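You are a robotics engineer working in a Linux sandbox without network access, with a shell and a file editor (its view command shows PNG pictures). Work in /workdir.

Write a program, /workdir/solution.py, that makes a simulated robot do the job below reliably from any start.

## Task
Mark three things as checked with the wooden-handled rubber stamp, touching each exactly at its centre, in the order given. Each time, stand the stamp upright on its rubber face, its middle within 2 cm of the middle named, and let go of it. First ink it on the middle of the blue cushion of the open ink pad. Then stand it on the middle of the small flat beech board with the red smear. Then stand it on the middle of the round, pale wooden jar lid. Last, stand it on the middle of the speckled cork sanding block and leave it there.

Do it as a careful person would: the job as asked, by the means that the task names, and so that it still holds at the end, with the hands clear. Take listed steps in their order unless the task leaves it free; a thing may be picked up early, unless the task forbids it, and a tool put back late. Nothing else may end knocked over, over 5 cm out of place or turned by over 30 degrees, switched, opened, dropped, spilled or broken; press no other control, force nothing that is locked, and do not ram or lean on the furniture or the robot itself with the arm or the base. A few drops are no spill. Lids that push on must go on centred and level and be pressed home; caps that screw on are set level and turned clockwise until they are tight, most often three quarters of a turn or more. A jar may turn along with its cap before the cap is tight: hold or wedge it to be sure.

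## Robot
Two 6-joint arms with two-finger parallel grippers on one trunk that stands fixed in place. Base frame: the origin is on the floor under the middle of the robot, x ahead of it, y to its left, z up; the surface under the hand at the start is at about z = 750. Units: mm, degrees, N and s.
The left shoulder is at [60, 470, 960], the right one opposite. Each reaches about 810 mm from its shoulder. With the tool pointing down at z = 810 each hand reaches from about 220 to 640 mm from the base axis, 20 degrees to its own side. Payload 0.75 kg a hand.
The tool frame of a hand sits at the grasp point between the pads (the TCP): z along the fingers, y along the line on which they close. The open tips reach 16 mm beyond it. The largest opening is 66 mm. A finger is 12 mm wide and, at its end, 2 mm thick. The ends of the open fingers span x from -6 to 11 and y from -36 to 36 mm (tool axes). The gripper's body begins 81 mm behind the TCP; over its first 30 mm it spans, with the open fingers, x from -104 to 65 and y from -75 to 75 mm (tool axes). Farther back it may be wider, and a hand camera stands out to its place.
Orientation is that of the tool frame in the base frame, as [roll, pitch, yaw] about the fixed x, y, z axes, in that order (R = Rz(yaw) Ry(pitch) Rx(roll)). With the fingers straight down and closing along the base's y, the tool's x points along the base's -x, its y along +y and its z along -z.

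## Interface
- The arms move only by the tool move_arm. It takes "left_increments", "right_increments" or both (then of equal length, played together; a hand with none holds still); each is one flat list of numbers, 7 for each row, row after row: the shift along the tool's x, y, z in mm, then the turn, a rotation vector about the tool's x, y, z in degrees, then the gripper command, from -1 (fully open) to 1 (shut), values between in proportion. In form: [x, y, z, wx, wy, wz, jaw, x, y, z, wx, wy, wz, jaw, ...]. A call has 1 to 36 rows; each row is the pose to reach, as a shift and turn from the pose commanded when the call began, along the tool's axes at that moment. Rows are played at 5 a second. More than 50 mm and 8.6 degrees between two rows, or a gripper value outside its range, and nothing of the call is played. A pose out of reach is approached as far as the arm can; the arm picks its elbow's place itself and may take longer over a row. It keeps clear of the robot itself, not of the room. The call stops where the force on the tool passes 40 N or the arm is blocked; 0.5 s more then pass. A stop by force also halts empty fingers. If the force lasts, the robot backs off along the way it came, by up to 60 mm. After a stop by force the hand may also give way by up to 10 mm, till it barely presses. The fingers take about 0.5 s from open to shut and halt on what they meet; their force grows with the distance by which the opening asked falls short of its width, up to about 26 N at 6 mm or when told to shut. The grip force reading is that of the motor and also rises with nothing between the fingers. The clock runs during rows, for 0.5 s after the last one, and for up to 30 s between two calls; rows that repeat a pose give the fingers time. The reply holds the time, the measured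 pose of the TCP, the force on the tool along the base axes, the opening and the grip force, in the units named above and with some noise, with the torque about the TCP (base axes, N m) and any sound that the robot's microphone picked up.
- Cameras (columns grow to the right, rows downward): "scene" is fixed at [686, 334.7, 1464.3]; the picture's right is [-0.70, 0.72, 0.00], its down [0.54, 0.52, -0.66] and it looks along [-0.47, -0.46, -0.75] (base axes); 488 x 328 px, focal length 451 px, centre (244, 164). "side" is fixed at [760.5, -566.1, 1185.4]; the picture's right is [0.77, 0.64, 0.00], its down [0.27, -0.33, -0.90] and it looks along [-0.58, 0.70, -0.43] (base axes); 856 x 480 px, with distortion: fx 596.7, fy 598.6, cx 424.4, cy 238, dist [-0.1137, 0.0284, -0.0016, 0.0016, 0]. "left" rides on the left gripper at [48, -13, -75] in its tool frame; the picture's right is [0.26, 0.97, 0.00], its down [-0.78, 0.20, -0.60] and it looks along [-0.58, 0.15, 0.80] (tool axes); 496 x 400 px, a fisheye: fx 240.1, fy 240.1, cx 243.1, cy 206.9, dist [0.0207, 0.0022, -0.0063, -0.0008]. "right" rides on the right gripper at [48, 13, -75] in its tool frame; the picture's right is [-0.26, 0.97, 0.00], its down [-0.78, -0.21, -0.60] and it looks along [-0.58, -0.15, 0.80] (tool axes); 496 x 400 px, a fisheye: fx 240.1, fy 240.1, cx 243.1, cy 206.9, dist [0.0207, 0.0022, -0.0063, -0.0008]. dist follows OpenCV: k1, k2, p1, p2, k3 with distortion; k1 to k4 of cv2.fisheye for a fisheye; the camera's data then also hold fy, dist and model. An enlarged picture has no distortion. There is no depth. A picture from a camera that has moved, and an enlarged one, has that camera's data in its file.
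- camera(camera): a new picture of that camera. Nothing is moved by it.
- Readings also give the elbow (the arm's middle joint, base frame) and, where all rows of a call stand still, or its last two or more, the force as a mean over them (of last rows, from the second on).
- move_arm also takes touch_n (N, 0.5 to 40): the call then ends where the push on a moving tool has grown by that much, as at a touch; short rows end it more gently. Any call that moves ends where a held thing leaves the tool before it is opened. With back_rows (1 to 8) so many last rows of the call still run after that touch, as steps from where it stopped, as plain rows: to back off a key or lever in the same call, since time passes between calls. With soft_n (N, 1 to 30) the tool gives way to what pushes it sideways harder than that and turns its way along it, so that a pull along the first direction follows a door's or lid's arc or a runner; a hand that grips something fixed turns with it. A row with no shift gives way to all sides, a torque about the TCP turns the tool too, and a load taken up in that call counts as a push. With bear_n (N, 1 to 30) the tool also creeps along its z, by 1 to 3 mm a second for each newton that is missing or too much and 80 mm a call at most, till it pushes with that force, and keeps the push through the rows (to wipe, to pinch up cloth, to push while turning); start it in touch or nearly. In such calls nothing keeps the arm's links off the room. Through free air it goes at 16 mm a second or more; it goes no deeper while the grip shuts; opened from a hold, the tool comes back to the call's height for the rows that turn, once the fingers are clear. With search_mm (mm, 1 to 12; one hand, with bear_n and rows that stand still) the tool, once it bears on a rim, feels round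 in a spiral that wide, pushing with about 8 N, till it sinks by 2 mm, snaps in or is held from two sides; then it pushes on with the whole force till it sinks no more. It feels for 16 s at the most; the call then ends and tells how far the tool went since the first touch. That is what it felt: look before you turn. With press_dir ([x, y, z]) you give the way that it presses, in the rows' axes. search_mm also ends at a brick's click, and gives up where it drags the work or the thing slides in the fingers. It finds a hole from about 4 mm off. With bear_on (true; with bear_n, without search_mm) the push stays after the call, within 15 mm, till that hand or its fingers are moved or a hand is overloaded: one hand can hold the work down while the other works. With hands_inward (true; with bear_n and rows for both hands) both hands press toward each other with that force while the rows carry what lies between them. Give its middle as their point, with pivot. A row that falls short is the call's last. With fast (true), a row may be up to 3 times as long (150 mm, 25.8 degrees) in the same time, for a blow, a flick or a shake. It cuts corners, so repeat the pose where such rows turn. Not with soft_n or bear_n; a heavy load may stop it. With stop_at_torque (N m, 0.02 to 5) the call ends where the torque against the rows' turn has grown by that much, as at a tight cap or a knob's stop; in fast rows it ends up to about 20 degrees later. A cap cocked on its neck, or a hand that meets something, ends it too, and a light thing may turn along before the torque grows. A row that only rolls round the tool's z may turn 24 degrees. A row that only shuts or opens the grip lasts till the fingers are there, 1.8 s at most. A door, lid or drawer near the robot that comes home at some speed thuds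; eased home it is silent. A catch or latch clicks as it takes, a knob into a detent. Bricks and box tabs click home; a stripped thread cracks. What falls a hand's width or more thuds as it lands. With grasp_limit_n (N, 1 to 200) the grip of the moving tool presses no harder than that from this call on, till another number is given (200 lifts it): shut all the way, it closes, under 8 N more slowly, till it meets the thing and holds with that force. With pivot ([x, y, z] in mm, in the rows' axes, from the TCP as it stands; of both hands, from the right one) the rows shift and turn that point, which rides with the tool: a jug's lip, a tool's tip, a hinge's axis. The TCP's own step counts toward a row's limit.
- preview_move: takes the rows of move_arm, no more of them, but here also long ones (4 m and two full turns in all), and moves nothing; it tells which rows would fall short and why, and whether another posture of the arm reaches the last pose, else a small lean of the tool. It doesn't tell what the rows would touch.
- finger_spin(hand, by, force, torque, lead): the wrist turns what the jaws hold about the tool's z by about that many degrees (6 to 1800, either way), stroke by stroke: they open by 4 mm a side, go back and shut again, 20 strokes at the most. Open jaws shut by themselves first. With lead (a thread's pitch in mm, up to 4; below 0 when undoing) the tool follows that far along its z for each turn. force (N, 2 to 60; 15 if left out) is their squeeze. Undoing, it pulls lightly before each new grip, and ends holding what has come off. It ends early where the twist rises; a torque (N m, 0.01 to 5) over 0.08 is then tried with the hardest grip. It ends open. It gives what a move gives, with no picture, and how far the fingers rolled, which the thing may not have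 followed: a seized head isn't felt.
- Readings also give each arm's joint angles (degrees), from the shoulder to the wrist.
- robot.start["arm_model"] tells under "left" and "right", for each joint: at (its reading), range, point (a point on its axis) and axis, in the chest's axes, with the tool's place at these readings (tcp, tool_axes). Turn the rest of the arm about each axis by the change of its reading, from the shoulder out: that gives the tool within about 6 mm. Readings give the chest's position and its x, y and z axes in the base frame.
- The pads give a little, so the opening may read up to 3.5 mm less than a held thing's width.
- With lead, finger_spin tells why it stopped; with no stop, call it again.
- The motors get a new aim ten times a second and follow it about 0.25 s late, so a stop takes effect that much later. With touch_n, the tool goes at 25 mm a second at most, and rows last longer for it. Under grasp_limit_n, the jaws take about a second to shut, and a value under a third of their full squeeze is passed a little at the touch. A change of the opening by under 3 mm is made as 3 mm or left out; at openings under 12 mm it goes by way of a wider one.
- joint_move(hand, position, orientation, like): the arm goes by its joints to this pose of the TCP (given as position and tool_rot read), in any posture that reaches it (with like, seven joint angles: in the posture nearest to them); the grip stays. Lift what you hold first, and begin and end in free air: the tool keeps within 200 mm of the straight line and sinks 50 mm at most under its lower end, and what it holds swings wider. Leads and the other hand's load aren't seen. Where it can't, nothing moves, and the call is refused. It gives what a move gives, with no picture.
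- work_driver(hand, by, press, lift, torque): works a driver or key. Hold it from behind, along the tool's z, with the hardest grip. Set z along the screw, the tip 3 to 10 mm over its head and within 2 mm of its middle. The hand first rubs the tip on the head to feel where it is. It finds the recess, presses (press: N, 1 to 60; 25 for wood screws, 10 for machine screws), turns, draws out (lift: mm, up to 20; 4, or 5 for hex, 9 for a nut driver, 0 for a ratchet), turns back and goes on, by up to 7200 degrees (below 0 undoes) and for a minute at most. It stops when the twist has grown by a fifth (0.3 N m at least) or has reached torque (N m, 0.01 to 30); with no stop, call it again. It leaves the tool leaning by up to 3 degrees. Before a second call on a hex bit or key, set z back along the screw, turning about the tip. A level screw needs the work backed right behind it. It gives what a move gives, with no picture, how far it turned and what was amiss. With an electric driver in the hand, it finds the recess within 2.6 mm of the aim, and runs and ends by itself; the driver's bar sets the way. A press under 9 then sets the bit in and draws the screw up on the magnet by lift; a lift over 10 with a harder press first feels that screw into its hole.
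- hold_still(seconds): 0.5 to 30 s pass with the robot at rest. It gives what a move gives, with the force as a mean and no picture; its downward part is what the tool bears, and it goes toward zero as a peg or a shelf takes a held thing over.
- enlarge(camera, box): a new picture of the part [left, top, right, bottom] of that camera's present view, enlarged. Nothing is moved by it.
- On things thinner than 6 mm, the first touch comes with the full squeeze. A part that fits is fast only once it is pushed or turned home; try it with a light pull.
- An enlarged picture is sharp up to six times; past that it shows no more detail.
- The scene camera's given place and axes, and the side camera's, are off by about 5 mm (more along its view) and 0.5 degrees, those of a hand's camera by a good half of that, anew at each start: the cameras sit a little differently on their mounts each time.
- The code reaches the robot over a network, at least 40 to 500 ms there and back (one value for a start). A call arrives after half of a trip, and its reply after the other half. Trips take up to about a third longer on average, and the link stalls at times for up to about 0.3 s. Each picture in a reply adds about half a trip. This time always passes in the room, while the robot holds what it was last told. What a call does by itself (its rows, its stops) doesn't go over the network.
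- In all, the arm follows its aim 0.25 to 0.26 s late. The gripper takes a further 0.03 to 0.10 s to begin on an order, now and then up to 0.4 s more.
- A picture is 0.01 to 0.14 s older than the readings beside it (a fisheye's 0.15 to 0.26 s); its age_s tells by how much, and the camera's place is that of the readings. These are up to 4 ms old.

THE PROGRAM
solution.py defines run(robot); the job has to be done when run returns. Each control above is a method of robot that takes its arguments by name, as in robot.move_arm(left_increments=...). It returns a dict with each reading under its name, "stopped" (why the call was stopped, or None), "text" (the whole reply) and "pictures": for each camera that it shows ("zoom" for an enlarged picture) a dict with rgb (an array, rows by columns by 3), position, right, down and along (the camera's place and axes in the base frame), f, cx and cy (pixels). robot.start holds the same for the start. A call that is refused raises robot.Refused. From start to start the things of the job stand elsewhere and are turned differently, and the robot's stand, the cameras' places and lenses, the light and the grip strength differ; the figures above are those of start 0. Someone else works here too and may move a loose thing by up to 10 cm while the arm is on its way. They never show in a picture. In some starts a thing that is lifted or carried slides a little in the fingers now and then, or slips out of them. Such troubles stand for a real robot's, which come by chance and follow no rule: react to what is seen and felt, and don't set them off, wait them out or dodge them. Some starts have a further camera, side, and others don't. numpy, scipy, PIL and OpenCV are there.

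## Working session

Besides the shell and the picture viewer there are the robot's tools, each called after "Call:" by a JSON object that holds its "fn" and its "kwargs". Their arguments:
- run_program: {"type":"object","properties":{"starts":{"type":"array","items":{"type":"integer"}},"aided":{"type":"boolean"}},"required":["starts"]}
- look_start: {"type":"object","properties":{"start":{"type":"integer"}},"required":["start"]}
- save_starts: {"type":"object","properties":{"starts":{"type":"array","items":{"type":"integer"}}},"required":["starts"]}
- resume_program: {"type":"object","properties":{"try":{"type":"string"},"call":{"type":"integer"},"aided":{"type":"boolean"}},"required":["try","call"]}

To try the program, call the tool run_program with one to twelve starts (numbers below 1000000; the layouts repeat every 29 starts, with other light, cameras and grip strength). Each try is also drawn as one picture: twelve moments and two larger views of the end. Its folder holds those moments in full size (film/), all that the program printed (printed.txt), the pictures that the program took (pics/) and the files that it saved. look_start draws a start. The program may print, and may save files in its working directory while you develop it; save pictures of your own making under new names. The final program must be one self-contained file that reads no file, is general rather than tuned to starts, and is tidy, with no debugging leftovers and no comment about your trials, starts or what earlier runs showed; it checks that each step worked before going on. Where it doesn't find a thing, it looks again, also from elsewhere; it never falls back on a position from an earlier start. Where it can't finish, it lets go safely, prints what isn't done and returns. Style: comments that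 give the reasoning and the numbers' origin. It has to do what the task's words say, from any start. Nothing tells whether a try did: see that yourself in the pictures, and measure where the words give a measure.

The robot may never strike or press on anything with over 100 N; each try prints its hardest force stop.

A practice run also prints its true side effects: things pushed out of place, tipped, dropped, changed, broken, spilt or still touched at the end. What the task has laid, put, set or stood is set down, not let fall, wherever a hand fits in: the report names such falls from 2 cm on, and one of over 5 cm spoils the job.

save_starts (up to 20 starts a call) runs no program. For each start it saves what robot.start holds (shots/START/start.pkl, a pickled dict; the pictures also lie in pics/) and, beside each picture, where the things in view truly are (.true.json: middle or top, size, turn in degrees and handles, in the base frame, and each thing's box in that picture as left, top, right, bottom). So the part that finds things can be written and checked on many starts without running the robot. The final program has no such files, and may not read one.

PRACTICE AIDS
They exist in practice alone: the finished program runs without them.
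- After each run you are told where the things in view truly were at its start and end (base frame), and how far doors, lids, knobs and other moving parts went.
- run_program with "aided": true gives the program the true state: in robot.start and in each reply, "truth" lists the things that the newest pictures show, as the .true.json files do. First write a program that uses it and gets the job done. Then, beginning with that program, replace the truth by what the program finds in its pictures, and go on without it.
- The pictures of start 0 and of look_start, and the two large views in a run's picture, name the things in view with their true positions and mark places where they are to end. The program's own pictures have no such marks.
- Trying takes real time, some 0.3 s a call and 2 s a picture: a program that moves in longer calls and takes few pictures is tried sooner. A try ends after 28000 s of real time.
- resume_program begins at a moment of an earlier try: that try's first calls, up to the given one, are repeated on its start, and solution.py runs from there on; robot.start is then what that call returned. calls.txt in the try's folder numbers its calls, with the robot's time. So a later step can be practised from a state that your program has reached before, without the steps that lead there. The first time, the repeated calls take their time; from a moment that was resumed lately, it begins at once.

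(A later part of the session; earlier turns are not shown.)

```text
truly, parts that move: kitchen scale tare button slides from 0 (shut) to 2 (open) mm: -0 at the start, -0 to -0 on the way, -0 at the end; windmill sails turns from 0 (shut) to 360 (open) degrees: -0 at the start, -0 to -0 on the way, -0 at the end; spray bottle trigger turns from 0 (shut) to 20 (open) degrees: -0 at the start, -0 to -0 on the way, -0 at the end; brake lever turns from 0 (shut) to 30 (open) degrees: -0 at the start, -0 to -0 on the way, -0 at the end; winding key turns from 0 (shut) to 360 (open) degrees: 0 at the start, 0 to 0 on the way, 0 at the end
37.0]] tcp [ 480.9 -158.1  831. ]
open [  1.9   1.6 -19.3]
  pic right left stamp [ 482. -155.  814.] -54.0 0 [[482.0, -155.0, 836.0]] tcp [ 447.3 -164.3  880.3]
  pic scene placed stamp [ 482. -155.  814.] -54.0 0 [[482.0, -155.0, 836.0]] tcp None
  pic side placed stamp [ 482. -155.  814.] -54.0 0 [[482.0, -155.0, 836.0]] tcp None
PLACED lid [2. 5.] [775.0, 853.0] 0 36.0
sanding block {'left': (32.3, 60.0, -46.0, -26.0, 66.0), 'right': (0.4, 5.0, 11.7, 76.8, 20.9)} right
  settle right [ 473. -157.  936.] [[0.2, 1.6, 1.0], [-0.1, 1.2, 0.4]] F [2.8 2.4 4.5] lag [[-1.3, 0.0, -0.3], [0.4, 0.4, 0.0]]
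  pic right far stamp [ 482. -155.  814.] -54.0 0 [[482.0, -155.0, 836.0]] tcp [ 473.4 -155.6  936. ]
  settle right [ 478. -156.  884.] [[0.2, 1.3, 1.0], [-0.3, -0.3, -2.0], [-1.2, -0.1, -1.8], [0.6, -0.7, -1.2]] F [ 3.   3.  -3.5] lag [[-1.6, 0.0, -0.1], [0.3, 0.4, -0.2]]
  pic right near stamp [ 482. -155.  814.] -54.0 0 [[482.0, -155.0, 836.0]] tcp [ 478.5 -156.5  882.6]
  settle right [ 482. -155.  833.] [[0.7, -0.5, 1.8], [0.1, -2.4, -3.2], [-1.8, -0.6, -2.8], [0.3, 1.2, 2.0]] F [-15.  -10.7   1.2] lag [[-1.6, -0.2, -0.1], [0.3, 0.3, -0.0]]
  pic right around stamp [ 482. -155.  814.] -54.0 0 [[482.0, -155.0, 836.0]] tcp [ 482.6 -153.7  835. ]
width 27.7 22.0
  pic right shut stamp [ 482. -154.  815.] -54.0 0 [[481.0, -154.0, 836.0]] tcp [ 483.  -153.5  835.7]
lift [-1.4  0.2 -6.1] 27.7
carry [2.  0.4 6.1] 27.7
  pic right standoff stamp [ 318. -182.  845.] 12.0 1 [[319.0, -181.0, 866.0]] tcp [ 317.6 -178.3  865.8]
  settle right [ 327. -130.  858.] [[-0.7, 0.3, 0.5]] F [1.6 0.7 6.2] lag [[-1.3, -0.2, -0.0], [0.7, 0.2, -0.1]]
  pic right over stamp [ 327. -133.  837.] 12.0 1 [[327.0, -133.0, 859.0]] tcp [ 326.3 -129.7  858.2]
   down [ -0.5   0.5 -10.7] [1.8 2.4 5.6] 27.7 expected contact at -18
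   down [ -0.4   0.5 -14.7] [-0.1 -0.3  5. ] 27.7 expected contact at -18
   down [  0.5   1.1 -17.1] [3.9 3.6 7.4] 27.7 expected contact at -18
   down [  0.8   1.6 -17.2] [ 5.2  5.7 12.6] 27.7 expected contact at -18
  pic right down stamp [ 328. -132.  820.] 12.0 1 [[328.0, -131.0, 842.0]] tcp [ 327.8 -128.4  840.5]
open [  0.8   1.4 -17.2]
  pic right left stamp [ 328. -132.  819.] 11.0 0 [[328.0, -132.0, 841.0]] tcp [ 326.  -132.2  898.7]
  pic scene placed stamp [ 328. -132.  819.] 11.0 0 [[328.0, -132.0, 841.0]] tcp None
  pic side placed stamp [ 328. -132.  819.] 11.0 0 [[328.0, -132.0, 841.0]] tcp None
PLACED sanding block [ 1. -2.] [780.0, 858.0] 0 -21.0

start 12: the program ran to its end; ended at 150 s after 137 calls; force stops 0; side effects: none; picture: runs/007_start12/film.png
truly, at the start (base frame, mm): rubber stamp middle [301.0, 98.0, 789.0], turned -90.0 degrees; ink pad top [341.0, 212.0, 764.0], turned 97.0 degrees; beech base board middle [456.0, 37.0, 756.0], turned -165.0 degrees; lid middle [430.0, -110.0, 763.0], turned -90.0 degrees; sanding block middle [296.0, -169.0, 765.0], turned 86.0 degrees; ink pad middle [305.0, 208.0, 758.0], turned 97.0 degrees; windmill sails middle [629.0, 180.0, 959.0], turned to -0.0 degrees (shut 0.0, open 360.0); sponge middle [320.0, -350.0, 766.0]; large brass pulley middle [460.0, 190.0, 756.0], turned -82.0 degrees; long steel bolt middle [432.0, 260.0, 753.0], turned 50.0 degrees; large brass pulley middle [505.0, 130.0, 756.0], turned -104.0 degrees; kitchen scale tare button middle [574.0, -125.0, 769.0], slid to -0.0 (shut 0.0, open 2.0); spray bottle trigger middle [690.0, -233.0, 975.0], turned to -0.0 degrees (shut 0.0, open 20.0); green five-hole strip middle [555.0, 80.0, 750.0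], turned -102.0 degrees; wooden sorting tray middle [350.0, 430.0, 763.0], turned -90.0 degrees; oil dish middle [540.0, -400.0, 773.0], turned -90.0 degrees
truly, at the end (base frame, mm): rubber stamp middle [295.0, -167.0, 819.0], turned -95.0 degrees; ink pad top [341.0, 212.0, 764.0], turned 97.0 degrees; beech base board middle [456.0, 37.0, 756.0], turned -165.0 degrees; lid middle [430.0, -110.0, 763.0], turned -90.0 degrees; sanding block middle [296.0, -169.0, 765.0], turned 86.0 degrees; sponge middle [320.0, -350.0, 766.0]; wooden sorting tray middle [350.0, 430.0, 763.0], turned -90.0 degrees; cleaning cloth middle [353.0, -504.0, 751.0], its own corners [[254.0, -410.0, 751.0], [258.0, -598.0, 751.0], [446.0, -595.0, 751.0], [442.0, -408.0, 751.0]], 100% lying open; red five-hole strip middle [402.0, 520.0, 754.0], turned -96.0 degrees; ink pad middle [305.0, 208.0, 758.0], turned 97.0 degrees; oil dish middle [540.0, -400.0, 773.0], turned -90.0 degrees; pick-up magnet middle [500.0, 490.0, 764.0], turned -90.0 degrees; large brass pulley middle [460.0, 190.0, 756.0], turned -82.0 degrees; windmill sails middle [629.0, 180.0, 959.0], turned to -0.0 degrees (shut 0.0, open 360.0); green triangular bracket middle [405.0, 618.0, 756.0], turned -55.0 degrees; hoist lead screw middle [678.0, 450.0, 880.0], turned to -0.0 degrees (shut 0.0, open 360.0)
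truly, parts that move: windmill sails turns from 0 (shut) to 360 (open) degrees: -0 at the start, -0 to -0 on the way, -0 at the end; kitchen scale tare button slides from 0 (shut) to 2 (open) mm: -0 at the start, -0 to -0 on the way, -0 at the end; spray bottle trigger turns from 0 (shut) to 20 (open) degrees: -0 at the start, -0 to -0 on the way, -0 at the end; winding key turns from 0 (shut) to 360 (open) degrees: 0 at the start, 0 to 0 on the way, 0 at the end; hoist lead screw turns from 0 (shut) to 360 (open) degrees: -0 at the start, -0 to -0 on the way, -0 at the end; hoist drive shaft turns from 0 (shut) to 360 (open) degrees: -0 at the start, -0 to -0 on the way, -0 at the end
115.0, 837.0]] tcp [ 432.4 -111.   833.9]
open [  1.7  -1.7 -20.3]
  pic right left stamp [ 435. -115.  814.] -94.0 0 [[435.0, -115.0, 836.0]] tcp [ 418.8 -136.6  884.2]
  pic scene placed stamp [ 435. -115.  814.] -94.0 0 [[435.0, -115.0, 836.0]] tcp None
  pic side placed stamp [ 435. -115.  814.] -94.0 0 [[435.0, -115.0, 836.0]] tcp None
PLACED lid [ 5. -5.] [775.0, 853.0] 0 -4.0
sanding block {'left': (7.4, 45.0, -47.4, -54.7, 7.4), 'right': (0.1, 5.0, 48.4, 46.9, 1.5)} right
  settle right [ 429. -122.  936.] [[-0.5, 0.3, -1.0]] F [5.3 4.5 7.5] lag [[-1.5, -0.4, -0.5], [0.4, 0.8, 0.0]]
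  pic right far stamp [ 435. -115.  814.] -94.0 0 [[435.0, -115.0, 836.0]] tcp [ 428.7 -121.2  934.6]
  settle right [ 432. -118.  884.] [[-0.8, -0.8, -0.2]] F [3.2 5.  6.1] lag [[-1.5, -0.4, -0.5], [0.6, 0.5, 0.0]]
  pic right near stamp [ 435. -115.  814.] -94.0 0 [[435.0, -115.0, 836.0]] tcp [ 431.4 -118.9  883.6]
  settle right [ 435. -115.  833.] [[0.5, 0.7, -0.4]] F [5.8 4.1 5.7] lag [[-1.5, -0.4, -0.4], [0.4, 0.7, 0.0]]
  pic right around stamp [ 435. -115.  814.] -94.0 0 [[435.0, -115.0, 836.0]] tcp [ 435.7 -114.1  832.6]
width 27.0 33.1
  pic right shut stamp [ 433. -113.  815.] -93.0 1 [[433.0, -113.0, 836.0]] tcp [ 436.  -113.9  832.5]
lift [-0.3  0.8 -4.8] 27.0
carry [1.5 0.3 8. ] 27.0
  pic right standoff stamp [ 260. -204.  848.] -94.0 2 [[259.0, -204.0, 869.0]] tcp [ 263.3 -205.2  865.5]
  settle right [ 296. -169.  856.] [[2.5, -0.2, -0.4], [-2.3, -3.8, -3.5], [2.5, 4.0, 1.1], [1.2, 0.3, 0.0]] F [ 8.8 12.  -5.4] lag [[-1.3, -0.5, -0.3], [0.8, 0.5, 0.3]]
  pic right over stamp [ 294. -168.  838.] -94.0 1 [[294.0, -168.0, 859.0]] tcp [ 297.2 -168.7  855.5]
   down [  0.9  -0.7 -11. ] [1.6 4.5 6. ] 27.0 expected contact at -18
   down [  0.5  -1.1 -13.9] [3.1 4.  6. ] 27.0 expected contact at -18
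   down [  1.3  -0.5 -17. ] [1.6 3.9 6.5] 27.0 expected contact at -18
   down [  1.5  -0.2 -18.3] [2.3 4.4 8.6] 27.0 expected contact at -18
   down [  2.    0.8 -18.4] [ 0.7  1.2 14.8] 27.0 expected contact at -18
  pic right down stamp [ 295. -167.  819.] -95.0 1 [[294.0, -167.0, 841.0]] tcp [ 298.  -168.2  837.1]
open [  1.6   0.2 -23.6]
  pic right left stamp [ 295. -167.  819.] -95.0 0 [[295.0, -167.0, 841.0]] tcp [ 294.5 -171.9  893.1]
  pic scene placed stamp [ 295. -167.  819.] -95.0 0 [[295.0, -167.0, 841.0]] tcp None
  pic side placed stamp [ 295. -167.  819.] -95.0 0 [[295.0, -167.0, 841.0]] tcp None
PLACED sanding block [-1.  2.] [780.0, 858.0] 0 -1.0
```

```bash
cd /workdir; ls; ls dev runs; cat dev/motion.py
```

```text
dev
pics
runs
shots
solution.py
start0
dev:
aided.py
kin.py
m1.png
m2.png
m3.png
m4.png
m5.png
mont.py
motion.py
plans.py
runmont.py
summ.py
v.png

runs:
003_start0
004_start0
005_start0
005_start6
006_start2
006_start5
007_start1
007_start10
007_start11
007_start12
007_start2
007_start3
007_start4
007_start5
007_start6
007_start7
007_start8
007_start9
import numpy as np
from scipy.spatial.transform import Rotation as Rot

UP = np.array([0.0, 0.0, 1.0])
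OPEN, SHUT = -1.0, 1.0

def wrap(angle, period=360.0):
    return (angle + period / 2) % period - period / 2

def tool_axes(azimuth, lean):
    return Rot.from_euler("ZY", [azimuth, -lean], degrees=True).as_matrix() @ np.diag([-1.0, 1.0, -1.0])

class Chain:
    def __init__(self, start, side):
        model = start["arm_model"][side]
        origin, axes = np.array(start["chest position"]), np.array(start["chest axes"]).T
        self.used = [i for i, a in enumerate(model["axis"]) if np.linalg.norm(a) > 0.5]
        self.at = np.array(model["at"])[self.used]
        self.range = np.array(model["range"])[self.used]
        self.points = np.array(model["point"])[self.used] @ axes.T + origin
        self.axes = np.array(model["axis"])[self.used] @ axes.T
        self.axes /= np.linalg.norm(self.axes, axis=1, keepdims=True)
        self.tcp = axes @ np.array(model["tcp"]) + origin
        self.tool = Rot.from_matrix(axes @ np.array(model["tool_axes"]).T).as_matrix()
        self.shoulder, elbow, wrist = self.points[1], self.points[2], self.points[4]
        self.span = np.linalg.norm(elbow - self.shoulder) + np.linalg.norm(wrist - elbow)
        self.hand = np.linalg.norm(self.tcp - wrist)

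    def forward(self, joints):
        turn, shift, points, axes = np.eye(3), np.zeros(3), [], []
        steps = Rot.from_rotvec(self.axes * (joints - self.at)[:, None], degrees=True).as_matrix()
        for step, point, axis in zip(steps, self.points, self.axes):
            points.append(turn @ point + shift)
            axes.append(turn @ axis)
            shift = shift + turn @ (point - step @ point)
            turn = turn @ step
        tcp, axes = turn @ self.tcp + shift, np.array(axes)
        return tcp, turn @ self.tool, np.vstack([np.cross(axes, tcp - np.array(points)).T, axes.T])

    def inverse(self, position, axes, guess):
        joints = np.array(guess, float)
        for _ in range(20):
            tcp, tool, jacobian = self.forward(joints)
            error = np.r_[position - tcp, Rot.from_matrix(axes @ tool.T).as_rotvec()]
            step = np.degrees(np.linalg.solve(jacobian, error))
            joints += step / max(1.0, np.abs(step).max() / 15)
            if np.abs(step).max() < 0.005:
                break
        return joints

class Arm:
    def __init__(self, robot, side):
        self.robot, self.side = robot, side
        self.chain = Chain(robot.start, side)
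        self.jaw = OPEN
        self.lag = np.zeros((2, 6))
        self.read(robot.start)
        self.command = (self.position, self.axes)
        self.offset = np.zeros(6)
        self.azimuth = np.degrees(np.arctan2(-self.axes[0, 1], self.axes[1, 1]))
        self.lean = 0.0
        self.aim = self.position

    def read(self, reply):
        self.reply = reply
        self.position = np.array(reply[self.side + "_position"])
        self.axes = Rot.from_euler("xyz", reply[self.side + "_tool_rot"], degrees=True).as_matrix()
        self.force = np.array(reply[self.side + "_contact_force"])
        self.width = reply[self.side + "_grip_width"]
        self.joints = self.chain.inverse(self.position, self.axes, np.array(reply[self.side + "_joint angles"])[self.chain.used])

    def play(self, poses, **options):
        for first in range(0, len(poses), 36):
            origin, axes = self.command
            rows = []
            for position, tool in poses[first:first + 36]:
                rows += [*(axes.T @ (position - origin)), *Rot.from_matrix(axes.T @ tool).as_rotvec(degrees=True), self.jaw]
            reply = self.robot.move_arm(**{self.side + "_increments": [float(v) for v in rows]}, **options)
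            self.read(reply)
            if reply["stopped"]:
                print('STOPPED', reply["stopped"])
                self.offset = self.lag.mean(axis=0)
                self.command = self.chain.forward(self.joints + self.offset)[:2]
                return False
            self.command = (position, tool)
        return True

    def move(self, position, azimuth=None, lean=None, step=20.0, learn=True):
        position = np.array(position, float)
        azimuth = self.azimuth if azimuth is None else azimuth
        lean = self.lean if lean is None else lean
        begin, before = self.position, self.joints
        count = int(max(np.linalg.norm(position - begin) / step, np.hypot(azimuth - self.azimuth, lean - self.lean) / 5)) + 1
        joints, anchor, way, offset, poses = before, before.copy(), np.zeros(6), self.offset.copy(), []
        turned = before.copy()
        for share in np.arange(1, count + 1) / count:
            joints = self.chain.inverse(begin + share * (position - begin),
                tool_axes(self.azimuth + share * (azimuth - self.azimuth), self.lean + share * (lean - self.lean)), joints)
            moving = np.abs(joints - anchor) > 0.08
            new = np.where(moving, np.sign(joints - anchor), way)
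            turned = np.where(new != way, anchor, turned)
            way = new
            anchor = np.where(moving, joints, anchor)
            offset = np.where(way > 0, self.lag[1], np.where(way < 0, self.lag[0], offset))
            poses.append(self.chain.forward(joints + offset)[:2])
        poses.append(poses[-1])
        self.aim, self.azimuth, self.lean, self.offset = position, azimuth, lean, offset
        if not self.play(poses):
            return False
        if learn:
            lag = joints + offset - self.joints
            for j in np.flatnonzero((way != 0)):
                if (self.joints[j] - turned[j]) * way[j] > 0.15 or abs(joints[j]-self.joints[j])>0.15:
                    self.lag[int(way[j] > 0), j] = lag[j]
        return True

    def settle(self, position, azimuth=None, lean=None, step=20.0, tolerance=1.5):
        errs=[]
        for _ in range(4):
            if not self.move(position, azimuth, lean, step):
                return False
            errs.append(np.round(self.position-self.aim,1).tolist())
            if np.linalg.norm(self.position - self.aim) < tolerance:
                break
        print('  settle',self.side,np.round(self.aim),errs,'F',self.force,'lag',np.round(self.lag[:,[1,2,4]],1).tolist())
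        return True

    def grip(self, jaw):
        self.jaw = jaw
        return self.play([self.command] * 3)

    def awkwardness(self, position, azimuth, lean):
        chain = self.chain
        azimuth, lean = np.broadcast_arrays(np.radians(azimuth), np.radians(lean))
        fingers = np.stack([np.cos(azimuth) * np.sin(lean), np.sin(azimuth) * np.sin(lean), -np.cos(lean)], -1)
        x, y, z = np.moveaxis(position - chain.hand * fingers - chain.shoulder, -1, 0)
        stretch = np.sqrt(x * x + y * y + z * z) / chain.span
        heading = np.arctan2(y, x)
        slope = np.arctan2(z, np.hypot(x, y)) - np.arccos(np.minimum(stretch, 1))
        outward = np.sin(lean) * np.cos(azimuth - heading)
        under = outward * np.sin(slope) + np.cos(lean) * np.cos(slope)
        aside = np.sin(lean) * np.sin(azimuth - heading)
        bend = np.degrees(np.arcsin(np.minimum(np.hypot(under, aside), 1)))
        roll = np.degrees(np.abs(np.arctan2(aside, under)))
        def over(value, free, unit):
            return (np.maximum(value - free, 0) / unit) ** 2
        return (over(stretch, 0.87, 0.04) + over(stretch, 0.96, 0.002) + over(-stretch, -0.42, 0.03) + over(-bend, -30, 5)
                + over(roll, 70, 15) + (np.degrees(azimuth - heading) / 90) ** 2 + over(np.degrees(np.abs(azimuth)), 80, 10))

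    def bearing(self, position):
        d = position - self.chain.shoulder
        return np.degrees(np.arctan2(d[1], d[0]))

def plan_leg(arm, source, goal, turn, slack):
    offsets = np.arange(-90, 91, 5.0)
    lean, first, last = np.meshgrid(np.arange(0, 61, 5.0), arm.bearing(source) + offsets, arm.bearing(goal) + offsets, indexing='ij')
    along = [arm.awkwardness(source + s * (goal - source) + 30 * UP, first + s * (last - first), lean) for s in np.linspace(0, 1, 5)]
    r = np.radians(first); l = np.radians(lean)
    back = np.stack([np.cos(r) * np.sin(l), np.sin(r) * np.sin(l), -np.cos(l)], -1)
    along.append(arm.awkwardness(source - 100 * back, first, lean))
    miss = np.abs(wrap(last - first - turn, 180))
    cost = np.max(along, axis=0) + 0.5 * (along[0] + along[4]) + (lean / 22) ** 2 + (miss / slack) ** 2
    k = np.unravel_index(np.argmin(cost), cost.shape)
    return tuple(round(float(v[k]),1) for v in (cost, lean, first, last, miss))
```

```bash
cd /workdir; cat dev/aided.py; grep -E "MOVED|LOST|STOPPED" runs/007*/printed.txt runs/005*/printed.txt | head -30
```

```text
import pickle
TOPS={'ink pad':764,'beech base board':762,'lid':775,'sanding block':780}
def run(robot):
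    log=[]
    try: go(robot,log)
    finally: pickle.dump(log,open('log.pkl','wb'))
def go(robot,log):
    np.set_printoptions(precision=1,suppress=True,linewidth=200)
    T={}
    def upd(r):
        for t in r.get('truth',[]):
            if t['name']=='ink pad' and 'top' not in t: continue
            if t['name'] in TOPS or t['name']=='rubber stamp':
                c=np.array(t.get('top',t.get('centre')))
                if t['name'] in T and t['name']!='rubber stamp' and np.linalg.norm(T[t['name']]['c']-c)>3: print('MOVED',t['name'],T[t['name']]['c'],c)
                T[t['name']]=dict(t,c=c)
    upd(robot.start)
    arms={s:Arm(robot,s) for s in('left','right')}
    T0={k:v['c'] for k,v in T.items()}
    def pic(cam,tag,arm=None,**kw):
        r=robot.camera(camera=cam); upd(r)
        log.append(dict(tag=tag,cam=cam,pic=r['pictures'][cam],truth={k:dict(v) for k,v in T.items()},
            seen=[t['name'] for t in r.get('truth',[])],
            hand=None if arm is None else dict(side=arm.side,p=arm.position,R=arm.axes,width=arm.width),**kw))
        s=T['rubber stamp']; print('  pic',cam,tag,'stamp',s['c'],s['yaw'],s.get('tilt'),s.get('handles'),'tcp',None if arm is None else arm.position)
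    def park(a):
        sg=1 if a.side=='left' else -1
        if a.position[2]<930: a.move([*a.position[:2],940],step=25)
        a.move([340,sg*380,1000],0,0,step=40)
    for a in arms.values():
        sg=1 if a.side=='left' else -1
        a.settle([330,sg*150,1000],-sg*20,0,step=40)
    for a in arms.values(): pic(a.side,'survey',a)
    for a in arms.values(): park(a)
    for c in('scene','side'): pic(c,'survey')
    cur=None
    for name in TOPS:
        s=T['rubber stamp']; src=np.array(s['handles'][0]); t=T[name]
        goal=np.r_[t['c'][:2],TOPS[name]+61]
        slack={'ink pad':10,'sanding block':60}.get(name,1e3)
        plans={k:plan_leg(a,src,goal,t['yaw']-s['yaw'],slack) for k,a in arms.items()}
        k=min(plans,key=lambda k:plans[k][0]+(0 if k==cur else 1)); a=arms[k]
        print(name,plans,k); _,lean,az0,az1,_=plans[k]
        if cur and cur!=k: park(arms[cur])
        cur=k
        z=tool_axes(az0,lean)[:,2]
        a.move(src-100*z+10*UP,az0,lean,step=35)
        a.settle(src-100*z); pic(k,'far',a,target=name)
        src=np.array(T['rubber stamp']['handles'][0])
        if np.linalg.norm(src+100*0-(a.aim+100*z))>8: print('STAMP MOVED'); a.move(src-100*z)
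        a.settle(src-48*z); pic(k,'near',a,target=name)
        src=np.array(T['rubber stamp']['handles'][0])
        if np.linalg.norm(src-(a.aim+48*z))>8: print('STAMP MOVED2'); a.move(src-100*z); a.settle(src-48*z)
        a.settle(src+3*z,step=12); pic(k,'around',a,target=name)
        a.grip(SHUT); print('width',a.width,a.reply[k+'_grasp_force']); pic(k,'shut',a,target=name)
        hold=a.position[2]-(T['rubber stamp']['foot_top_z'][0])
        zc=780+hold+20
        a.move([*a.position[:2],zc],step=12); print('lift',a.position-a.aim,a.width)
        goal=np.r_[T[name]['c'][:2],zc]
        back=np.array([np.cos(np.radians(az1)),np.sin(np.radians(az1)),0])
        a.move(goal-50*back,az1,step=20); print('carry',a.position-a.aim,a.width); pic(k,'standoff',a,target=name)
        if a.width<15:
            print('LOST'); a.grip(OPEN); a.move(a.position+60*UP); pic(k,'lost',a); park(a); pic('scene','lost'); pic('side','lost'); return
        goal=np.r_[T[name]['c'][:2],zc]
        a.move(goal); 
        goal[2]=TOPS[name]+hold+18
        a.settle(goal); pic(k,'over',a,target=name)
        if np.linalg.norm(T[name]['c'][:2]-goal[:2])>4:
            goal[:2]=T[name]['c'][:2]; a.move([*a.position[:2],zc]); a.move([*goal[:2],zc]); a.settle(goal)
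        a.move([*goal[:2],goal[2]-8],step=5)
        for i in range(8):
            z0=a.position[2]
            p,R=a.command
            a.play([(p-3*UP,R)]*2)
            print('   down',a.position-goal,a.force,a.width, 'expected contact at -18')
            if z0-a.position[2]<1.0 and i>0: break
        pic(k,'down',a,target=name)
        a.grip(OPEN); print('open',a.position-goal); 
        z=tool_axes(az1,lean)[:,2]
        a.move(a.position-60*z,step=15); pic(k,'left',a,target=name)
        pic('scene','placed'); pic('side','placed')
        print('PLACED',name,T['rubber stamp']['c'][:2]-T[name]['c'][:2],T['rubber stamp']['foot_top_z'],T['rubber stamp']['tilt'],wrap(T['rubber stamp']['yaw']-T[name]['yaw'],180))
    park(arms[cur])
```

```bash
cd /workdir; cat dev/runmont.py; cat dev/mont.py; python3 dev/runmont.py runs/007_start3; cat shots/3/pics/000_scene.true.json | head -c 2500
```

```text
import pickle,sys,cv2,numpy as np
log=pickle.load(open(sys.argv[1]+'/log.pkl','rb'))
sel=[e for e in log if e['cam'] in('left','right') and e['tag']!='survey']
if len(sys.argv)>2: sel=eval('sel['+sys.argv[2]+']')
ims=[]
for e in sel:
    im=e['pic']['rgb'][:,:,::-1].copy(); cv2.putText(im,e['cam']+' '+e['tag'],(5,390),0,0.7,(0,255,0),2); ims.append(im)
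while len(ims)%4: ims.append(ims[0]*0)
cv2.imwrite('dev/v.png',np.vstack([np.hstack(ims[i:i+4]) for i in range(0,len(ims),4)]))
import pickle,sys,cv2,numpy as np
cam=sys.argv[1]; ss=[int(x) for x in sys.argv[3:]]
ims=[]
for s in ss:
    d=pickle.load(open(f'shots/{s}/start.pkl','rb'))
    im=d['pictures'][cam]['rgb'][:,:,::-1].copy()
    cv2.putText(im,str(s),(5,20),0,0.7,(0,0,255),2)
    ims.append(im)
n=4 if cam!='side' else 2
while len(ims)%n: ims.append(ims[0]*0)
cv2.imwrite(sys.argv[2],np.vstack([np.hstack(ims[i:i+n]) for i in range(0,len(ims),n)]))
{"time_s": 0.0, "things": [{"name": "rubber stamp", "centre": [321.0, 40.0, 789.0], "size": [62.0, 32.0, 78.0], "yaw": -90.0, "tilt": 0, "foot_top_z": [750.0, 828.0], "handles": [[321.0, 40.0, 811.0]], "box": [214, 192, 238, 223]}, {"name": "ink pad", "top": [326.0, 233.0, 764.0], "size": [96.0, 58.0], "yaw": -177.0}, {"name": "beech base board", "centre": [480.0, 0.0, 756.0], "size": [110.0, 70.0, 12.0], "yaw": -9.0, "tilt": 0, "foot_top_z": [750.0, 762.0], "box": [182, 174, 220, 200]}, {"name": "lid", "centre": [480.0, -110.0, 763.0], "size": [100.0, 100.0, 25.0], "yaw": -90.0, "tilt": 0, "foot_top_z": [750.0, 775.0], "box": [212, 161, 244, 183]}, {"name": "sanding block", "centre": [339.0, -56.0, 765.0], "size": [110.0, 62.0, 30.0], "yaw": -169.0, "tilt": 0, "foot_top_z": [750.0, 780.0], "box": [225, 182, 268, 211]}, {"name": "ink pad", "centre": [328.0, 197.0, 758.0], "size": [110.0, 144.0, 16.0], "yaw": -177.0, "tilt": 0, "foot_top_z": [750.0, 766.0], "box": [142, 217, 213, 265]}, {"name": "long steel bolt", "centre": [482.0, 260.0, 753.0], "size": [15.0, 6.0, 6.0], "yaw": 50.0, "tilt": 5, "foot_top_z": [749.0, 756.0]}, {"name": "large brass pulley", "centre": [510.0, 190.0, 756.0], "size": [38.0, 38.0, 12.0], "yaw":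 -82.0, "tilt": 0, "foot_top_z": [750.0, 762.0], "box": [137, 204, 148, 213]}, {"name": "large brass pulley", "centre": [555.0, 130.0, 756.0], "size": [38.0, 38.0, 12.0], "yaw": -104.0, "tilt": 0, "foot_top_z": [750.0, 762.0], "box": [144, 189, 157, 198]}, {"name": "windmill sails", "centre": [679.0, 180.0, 959.0], "moves": "turns", "axis": [1.0, 0.0, 0.0], "pivot": [678.0, 180.0, 959.0], "now": -0.0, "shut_open": [0.0, 360.0], "box": [76, 128, 96, 148]}, {"name": "sponge", "centre": [370.0, -350.0, 766.0], "corners": [[419.0, -328.0, 753.0], [331.0, -313.0, 753.0], [321.0, -372.0, 767.0], [409.0, -387.0, 779.0]], "top_z": 782.0, "box": [288, 146, 320, 170]}, {"name": "wooden sorting tray", "centre": [400.0, 430.0, 763.0], "size": [270.0, 160.0, 26.0], "yaw": -90.0, "tilt": 0, "foot_top_z": [750.0, 776.0], "box": [4, 225, 147, 323]}, {"name": "long steel bolt", "centre": [338.0, 455.0, 757.0], "size": [15.0, 6.0, 6.0], "yaw": -70.0, "tilt": 5, "foot_top_z": [753.0, 760.0]}, {"name": "green five-hole strip", "centre": [605.0, 80.0, 750.0], "size": [63.0, 13.0, 1.0], "yaw": -102.0, "tilt": 0, "foot_top_z": [750.0, 751.0], "box": [145, 178, 165, 185]}, {"name": "kitchen scale tare button", "centre": [624.0, -125.0, 769.0], "handles": [[624.0,
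```

View /workdir/dev/v.png

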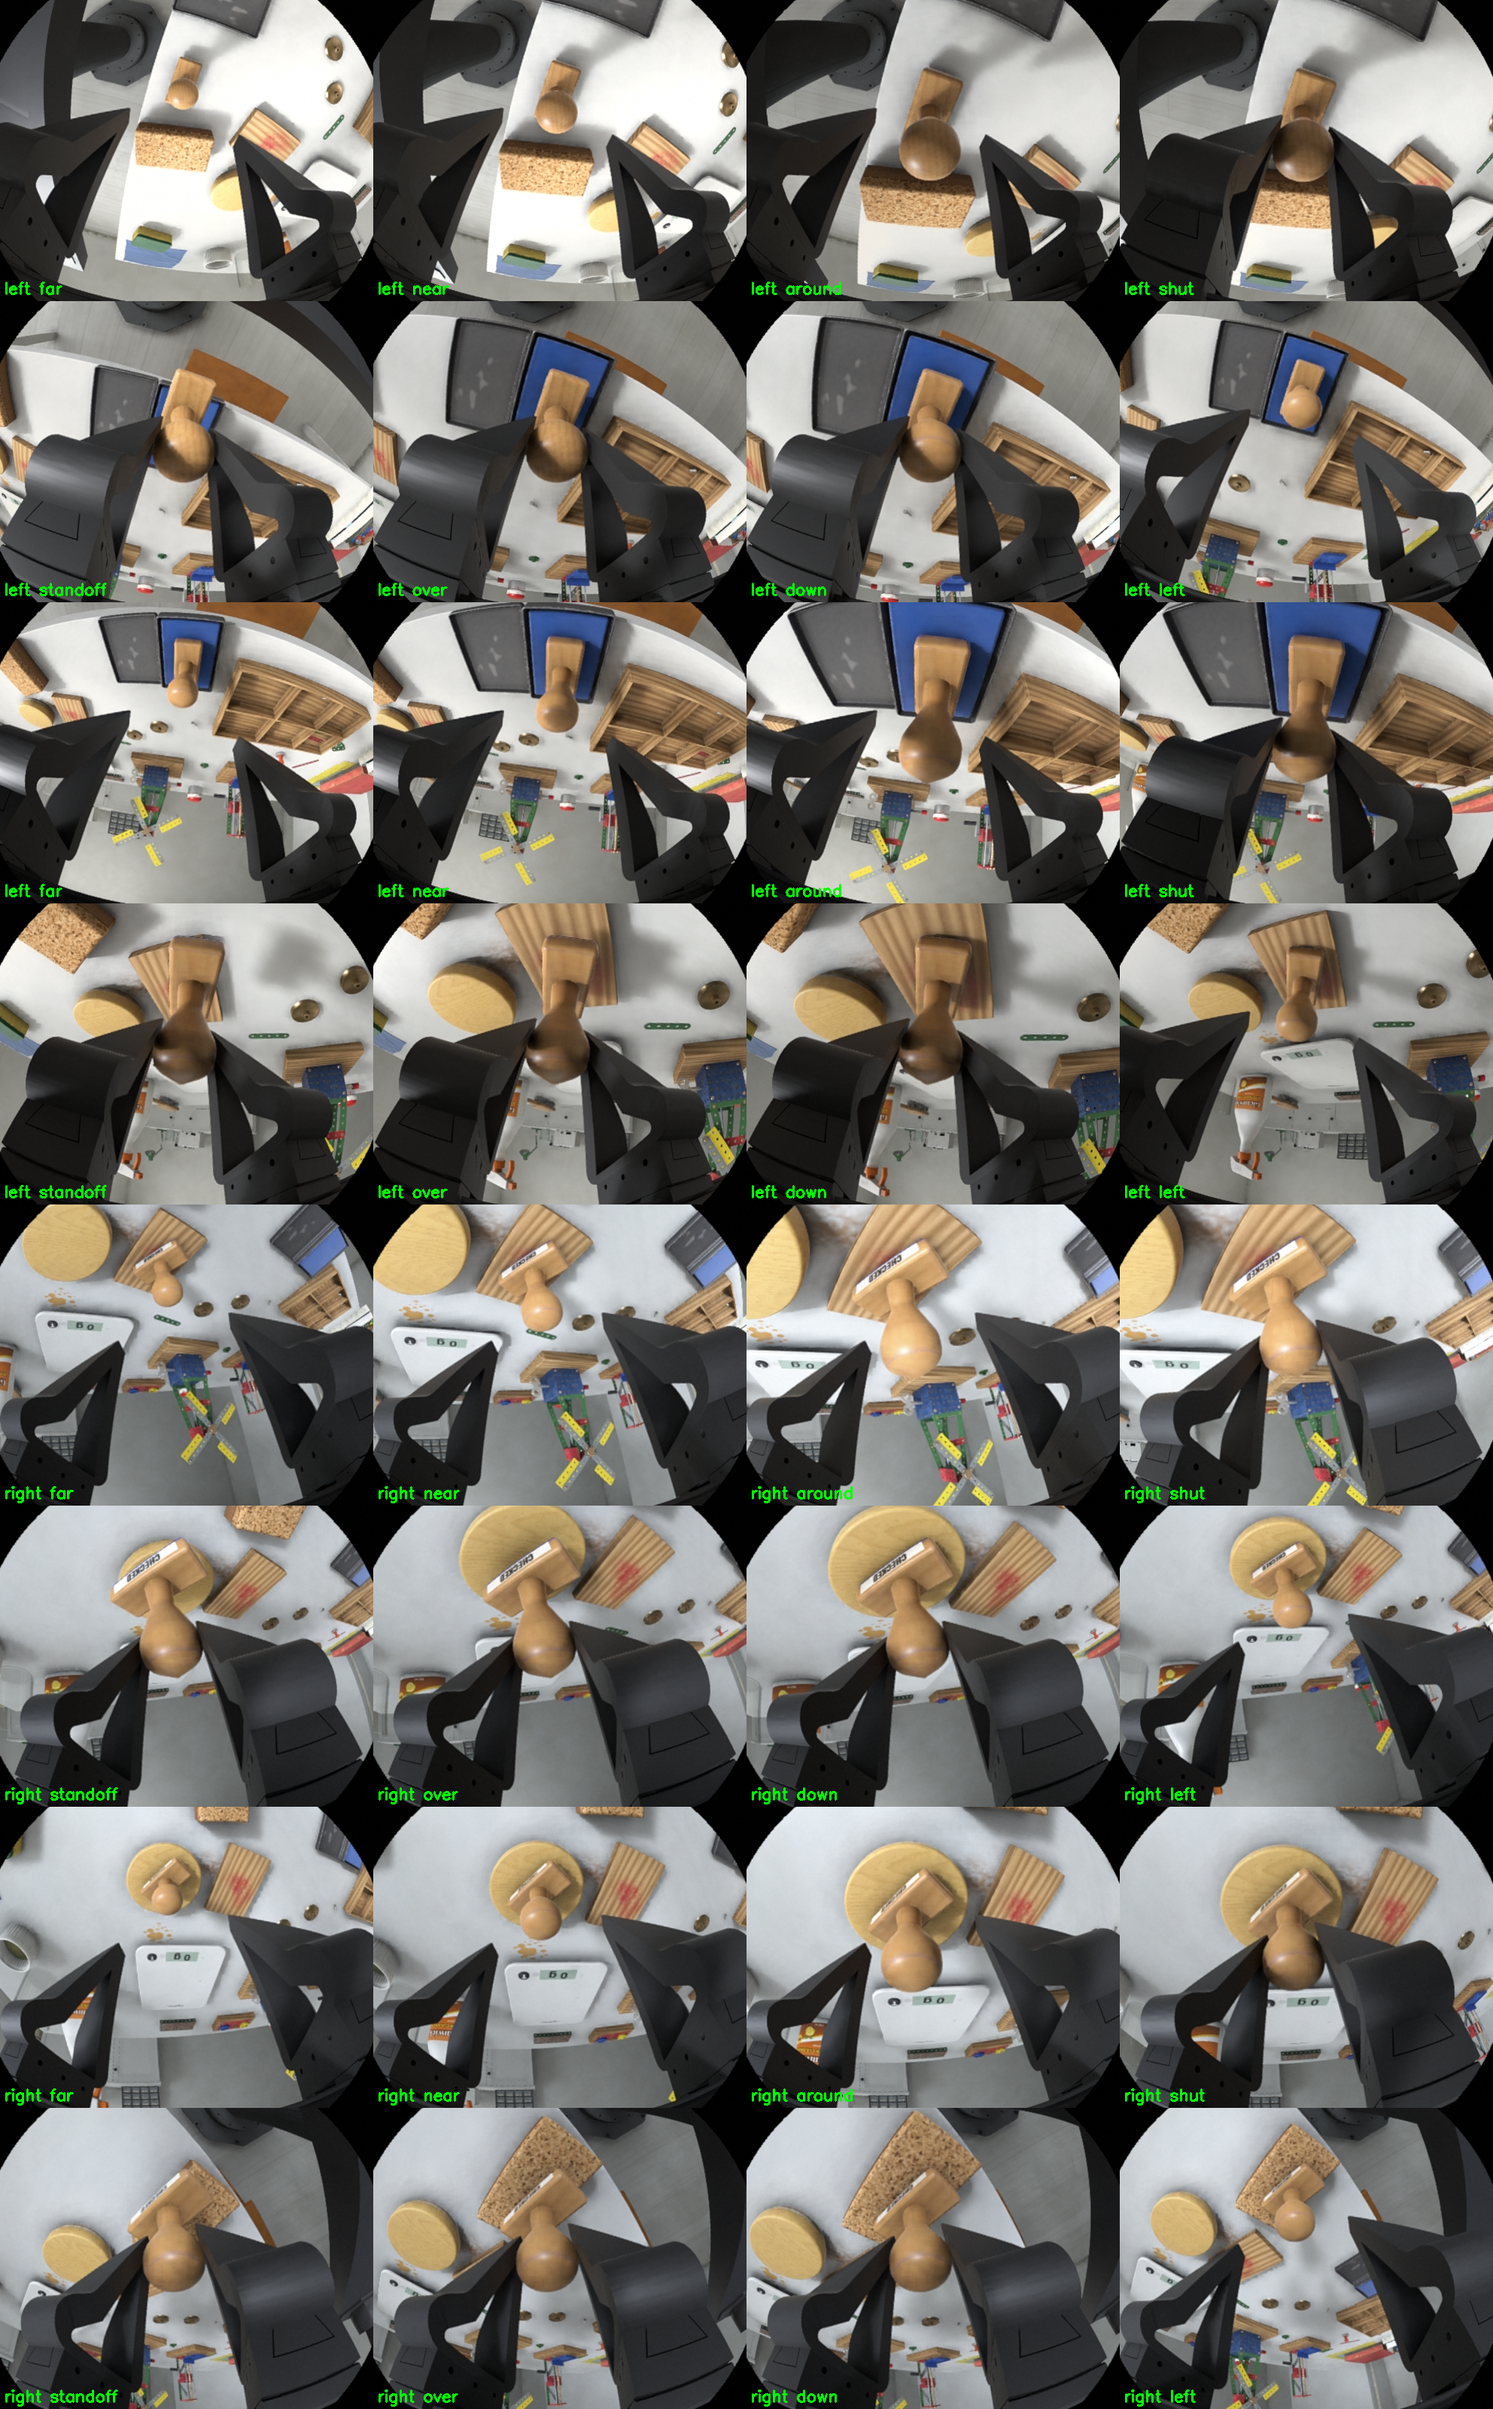

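```bash
cd /workdir; cat > dev/data.py <<'EOF'
import pickle,glob,numpy as np
def runs(pattern=None):
    ds=sorted(glob.glob('/workdir/runs/007_start*'),key=lambda s:int(s.split('start')[-1]))
    return ['/workdir/runs/005_start0']+ds
def load(d): return pickle.load(open(d+'/log.pkl','rb'))
EOF
python3 - <<'EOF'
import sys; sys.path.insert(0,'dev')
from data import *
import cv2
ims=[]
for d in runs():
    log=load(d)
    for e in log:
        if e['tag']=='survey' and e['cam'] in('left','right'):
            im=e['pic']['rgb'][:,:,::-1].copy(); cv2.putText(im,d.split('_')[-1]+e['cam'],(5,390),0,0.7,(0,255,0),2); ims.append(im)
ims=ims[:16]
cv2.imwrite('dev/v.png',np.vstack([np.hstack(ims[i:i+4]) for i in range(0,len(ims),4)]))
e=log[0]; print({k:(v if k!='rgb' else v.shape) for k,v in e['pic'].items()})
EOF
```

```text
{'position': array([ 280.8,  154.9, 1075.9]), 'right': array([ 0.0915,  0.9958, -0.001 ]), 'down': array([ 0.8008, -0.073 ,  0.5944]), 'along': array([ 0.5918, -0.0552, -0.8041]), 'f': 240.1, 'cx': 243.1, 'cy': 206.9, 'fy': 240.1, 'dist': array([ 0.0207,  0.0022, -0.0063, -0.0008]), 'model': 'fisheye', 'age_s': 0.238, 'rgb': (400, 496, 3)}
```

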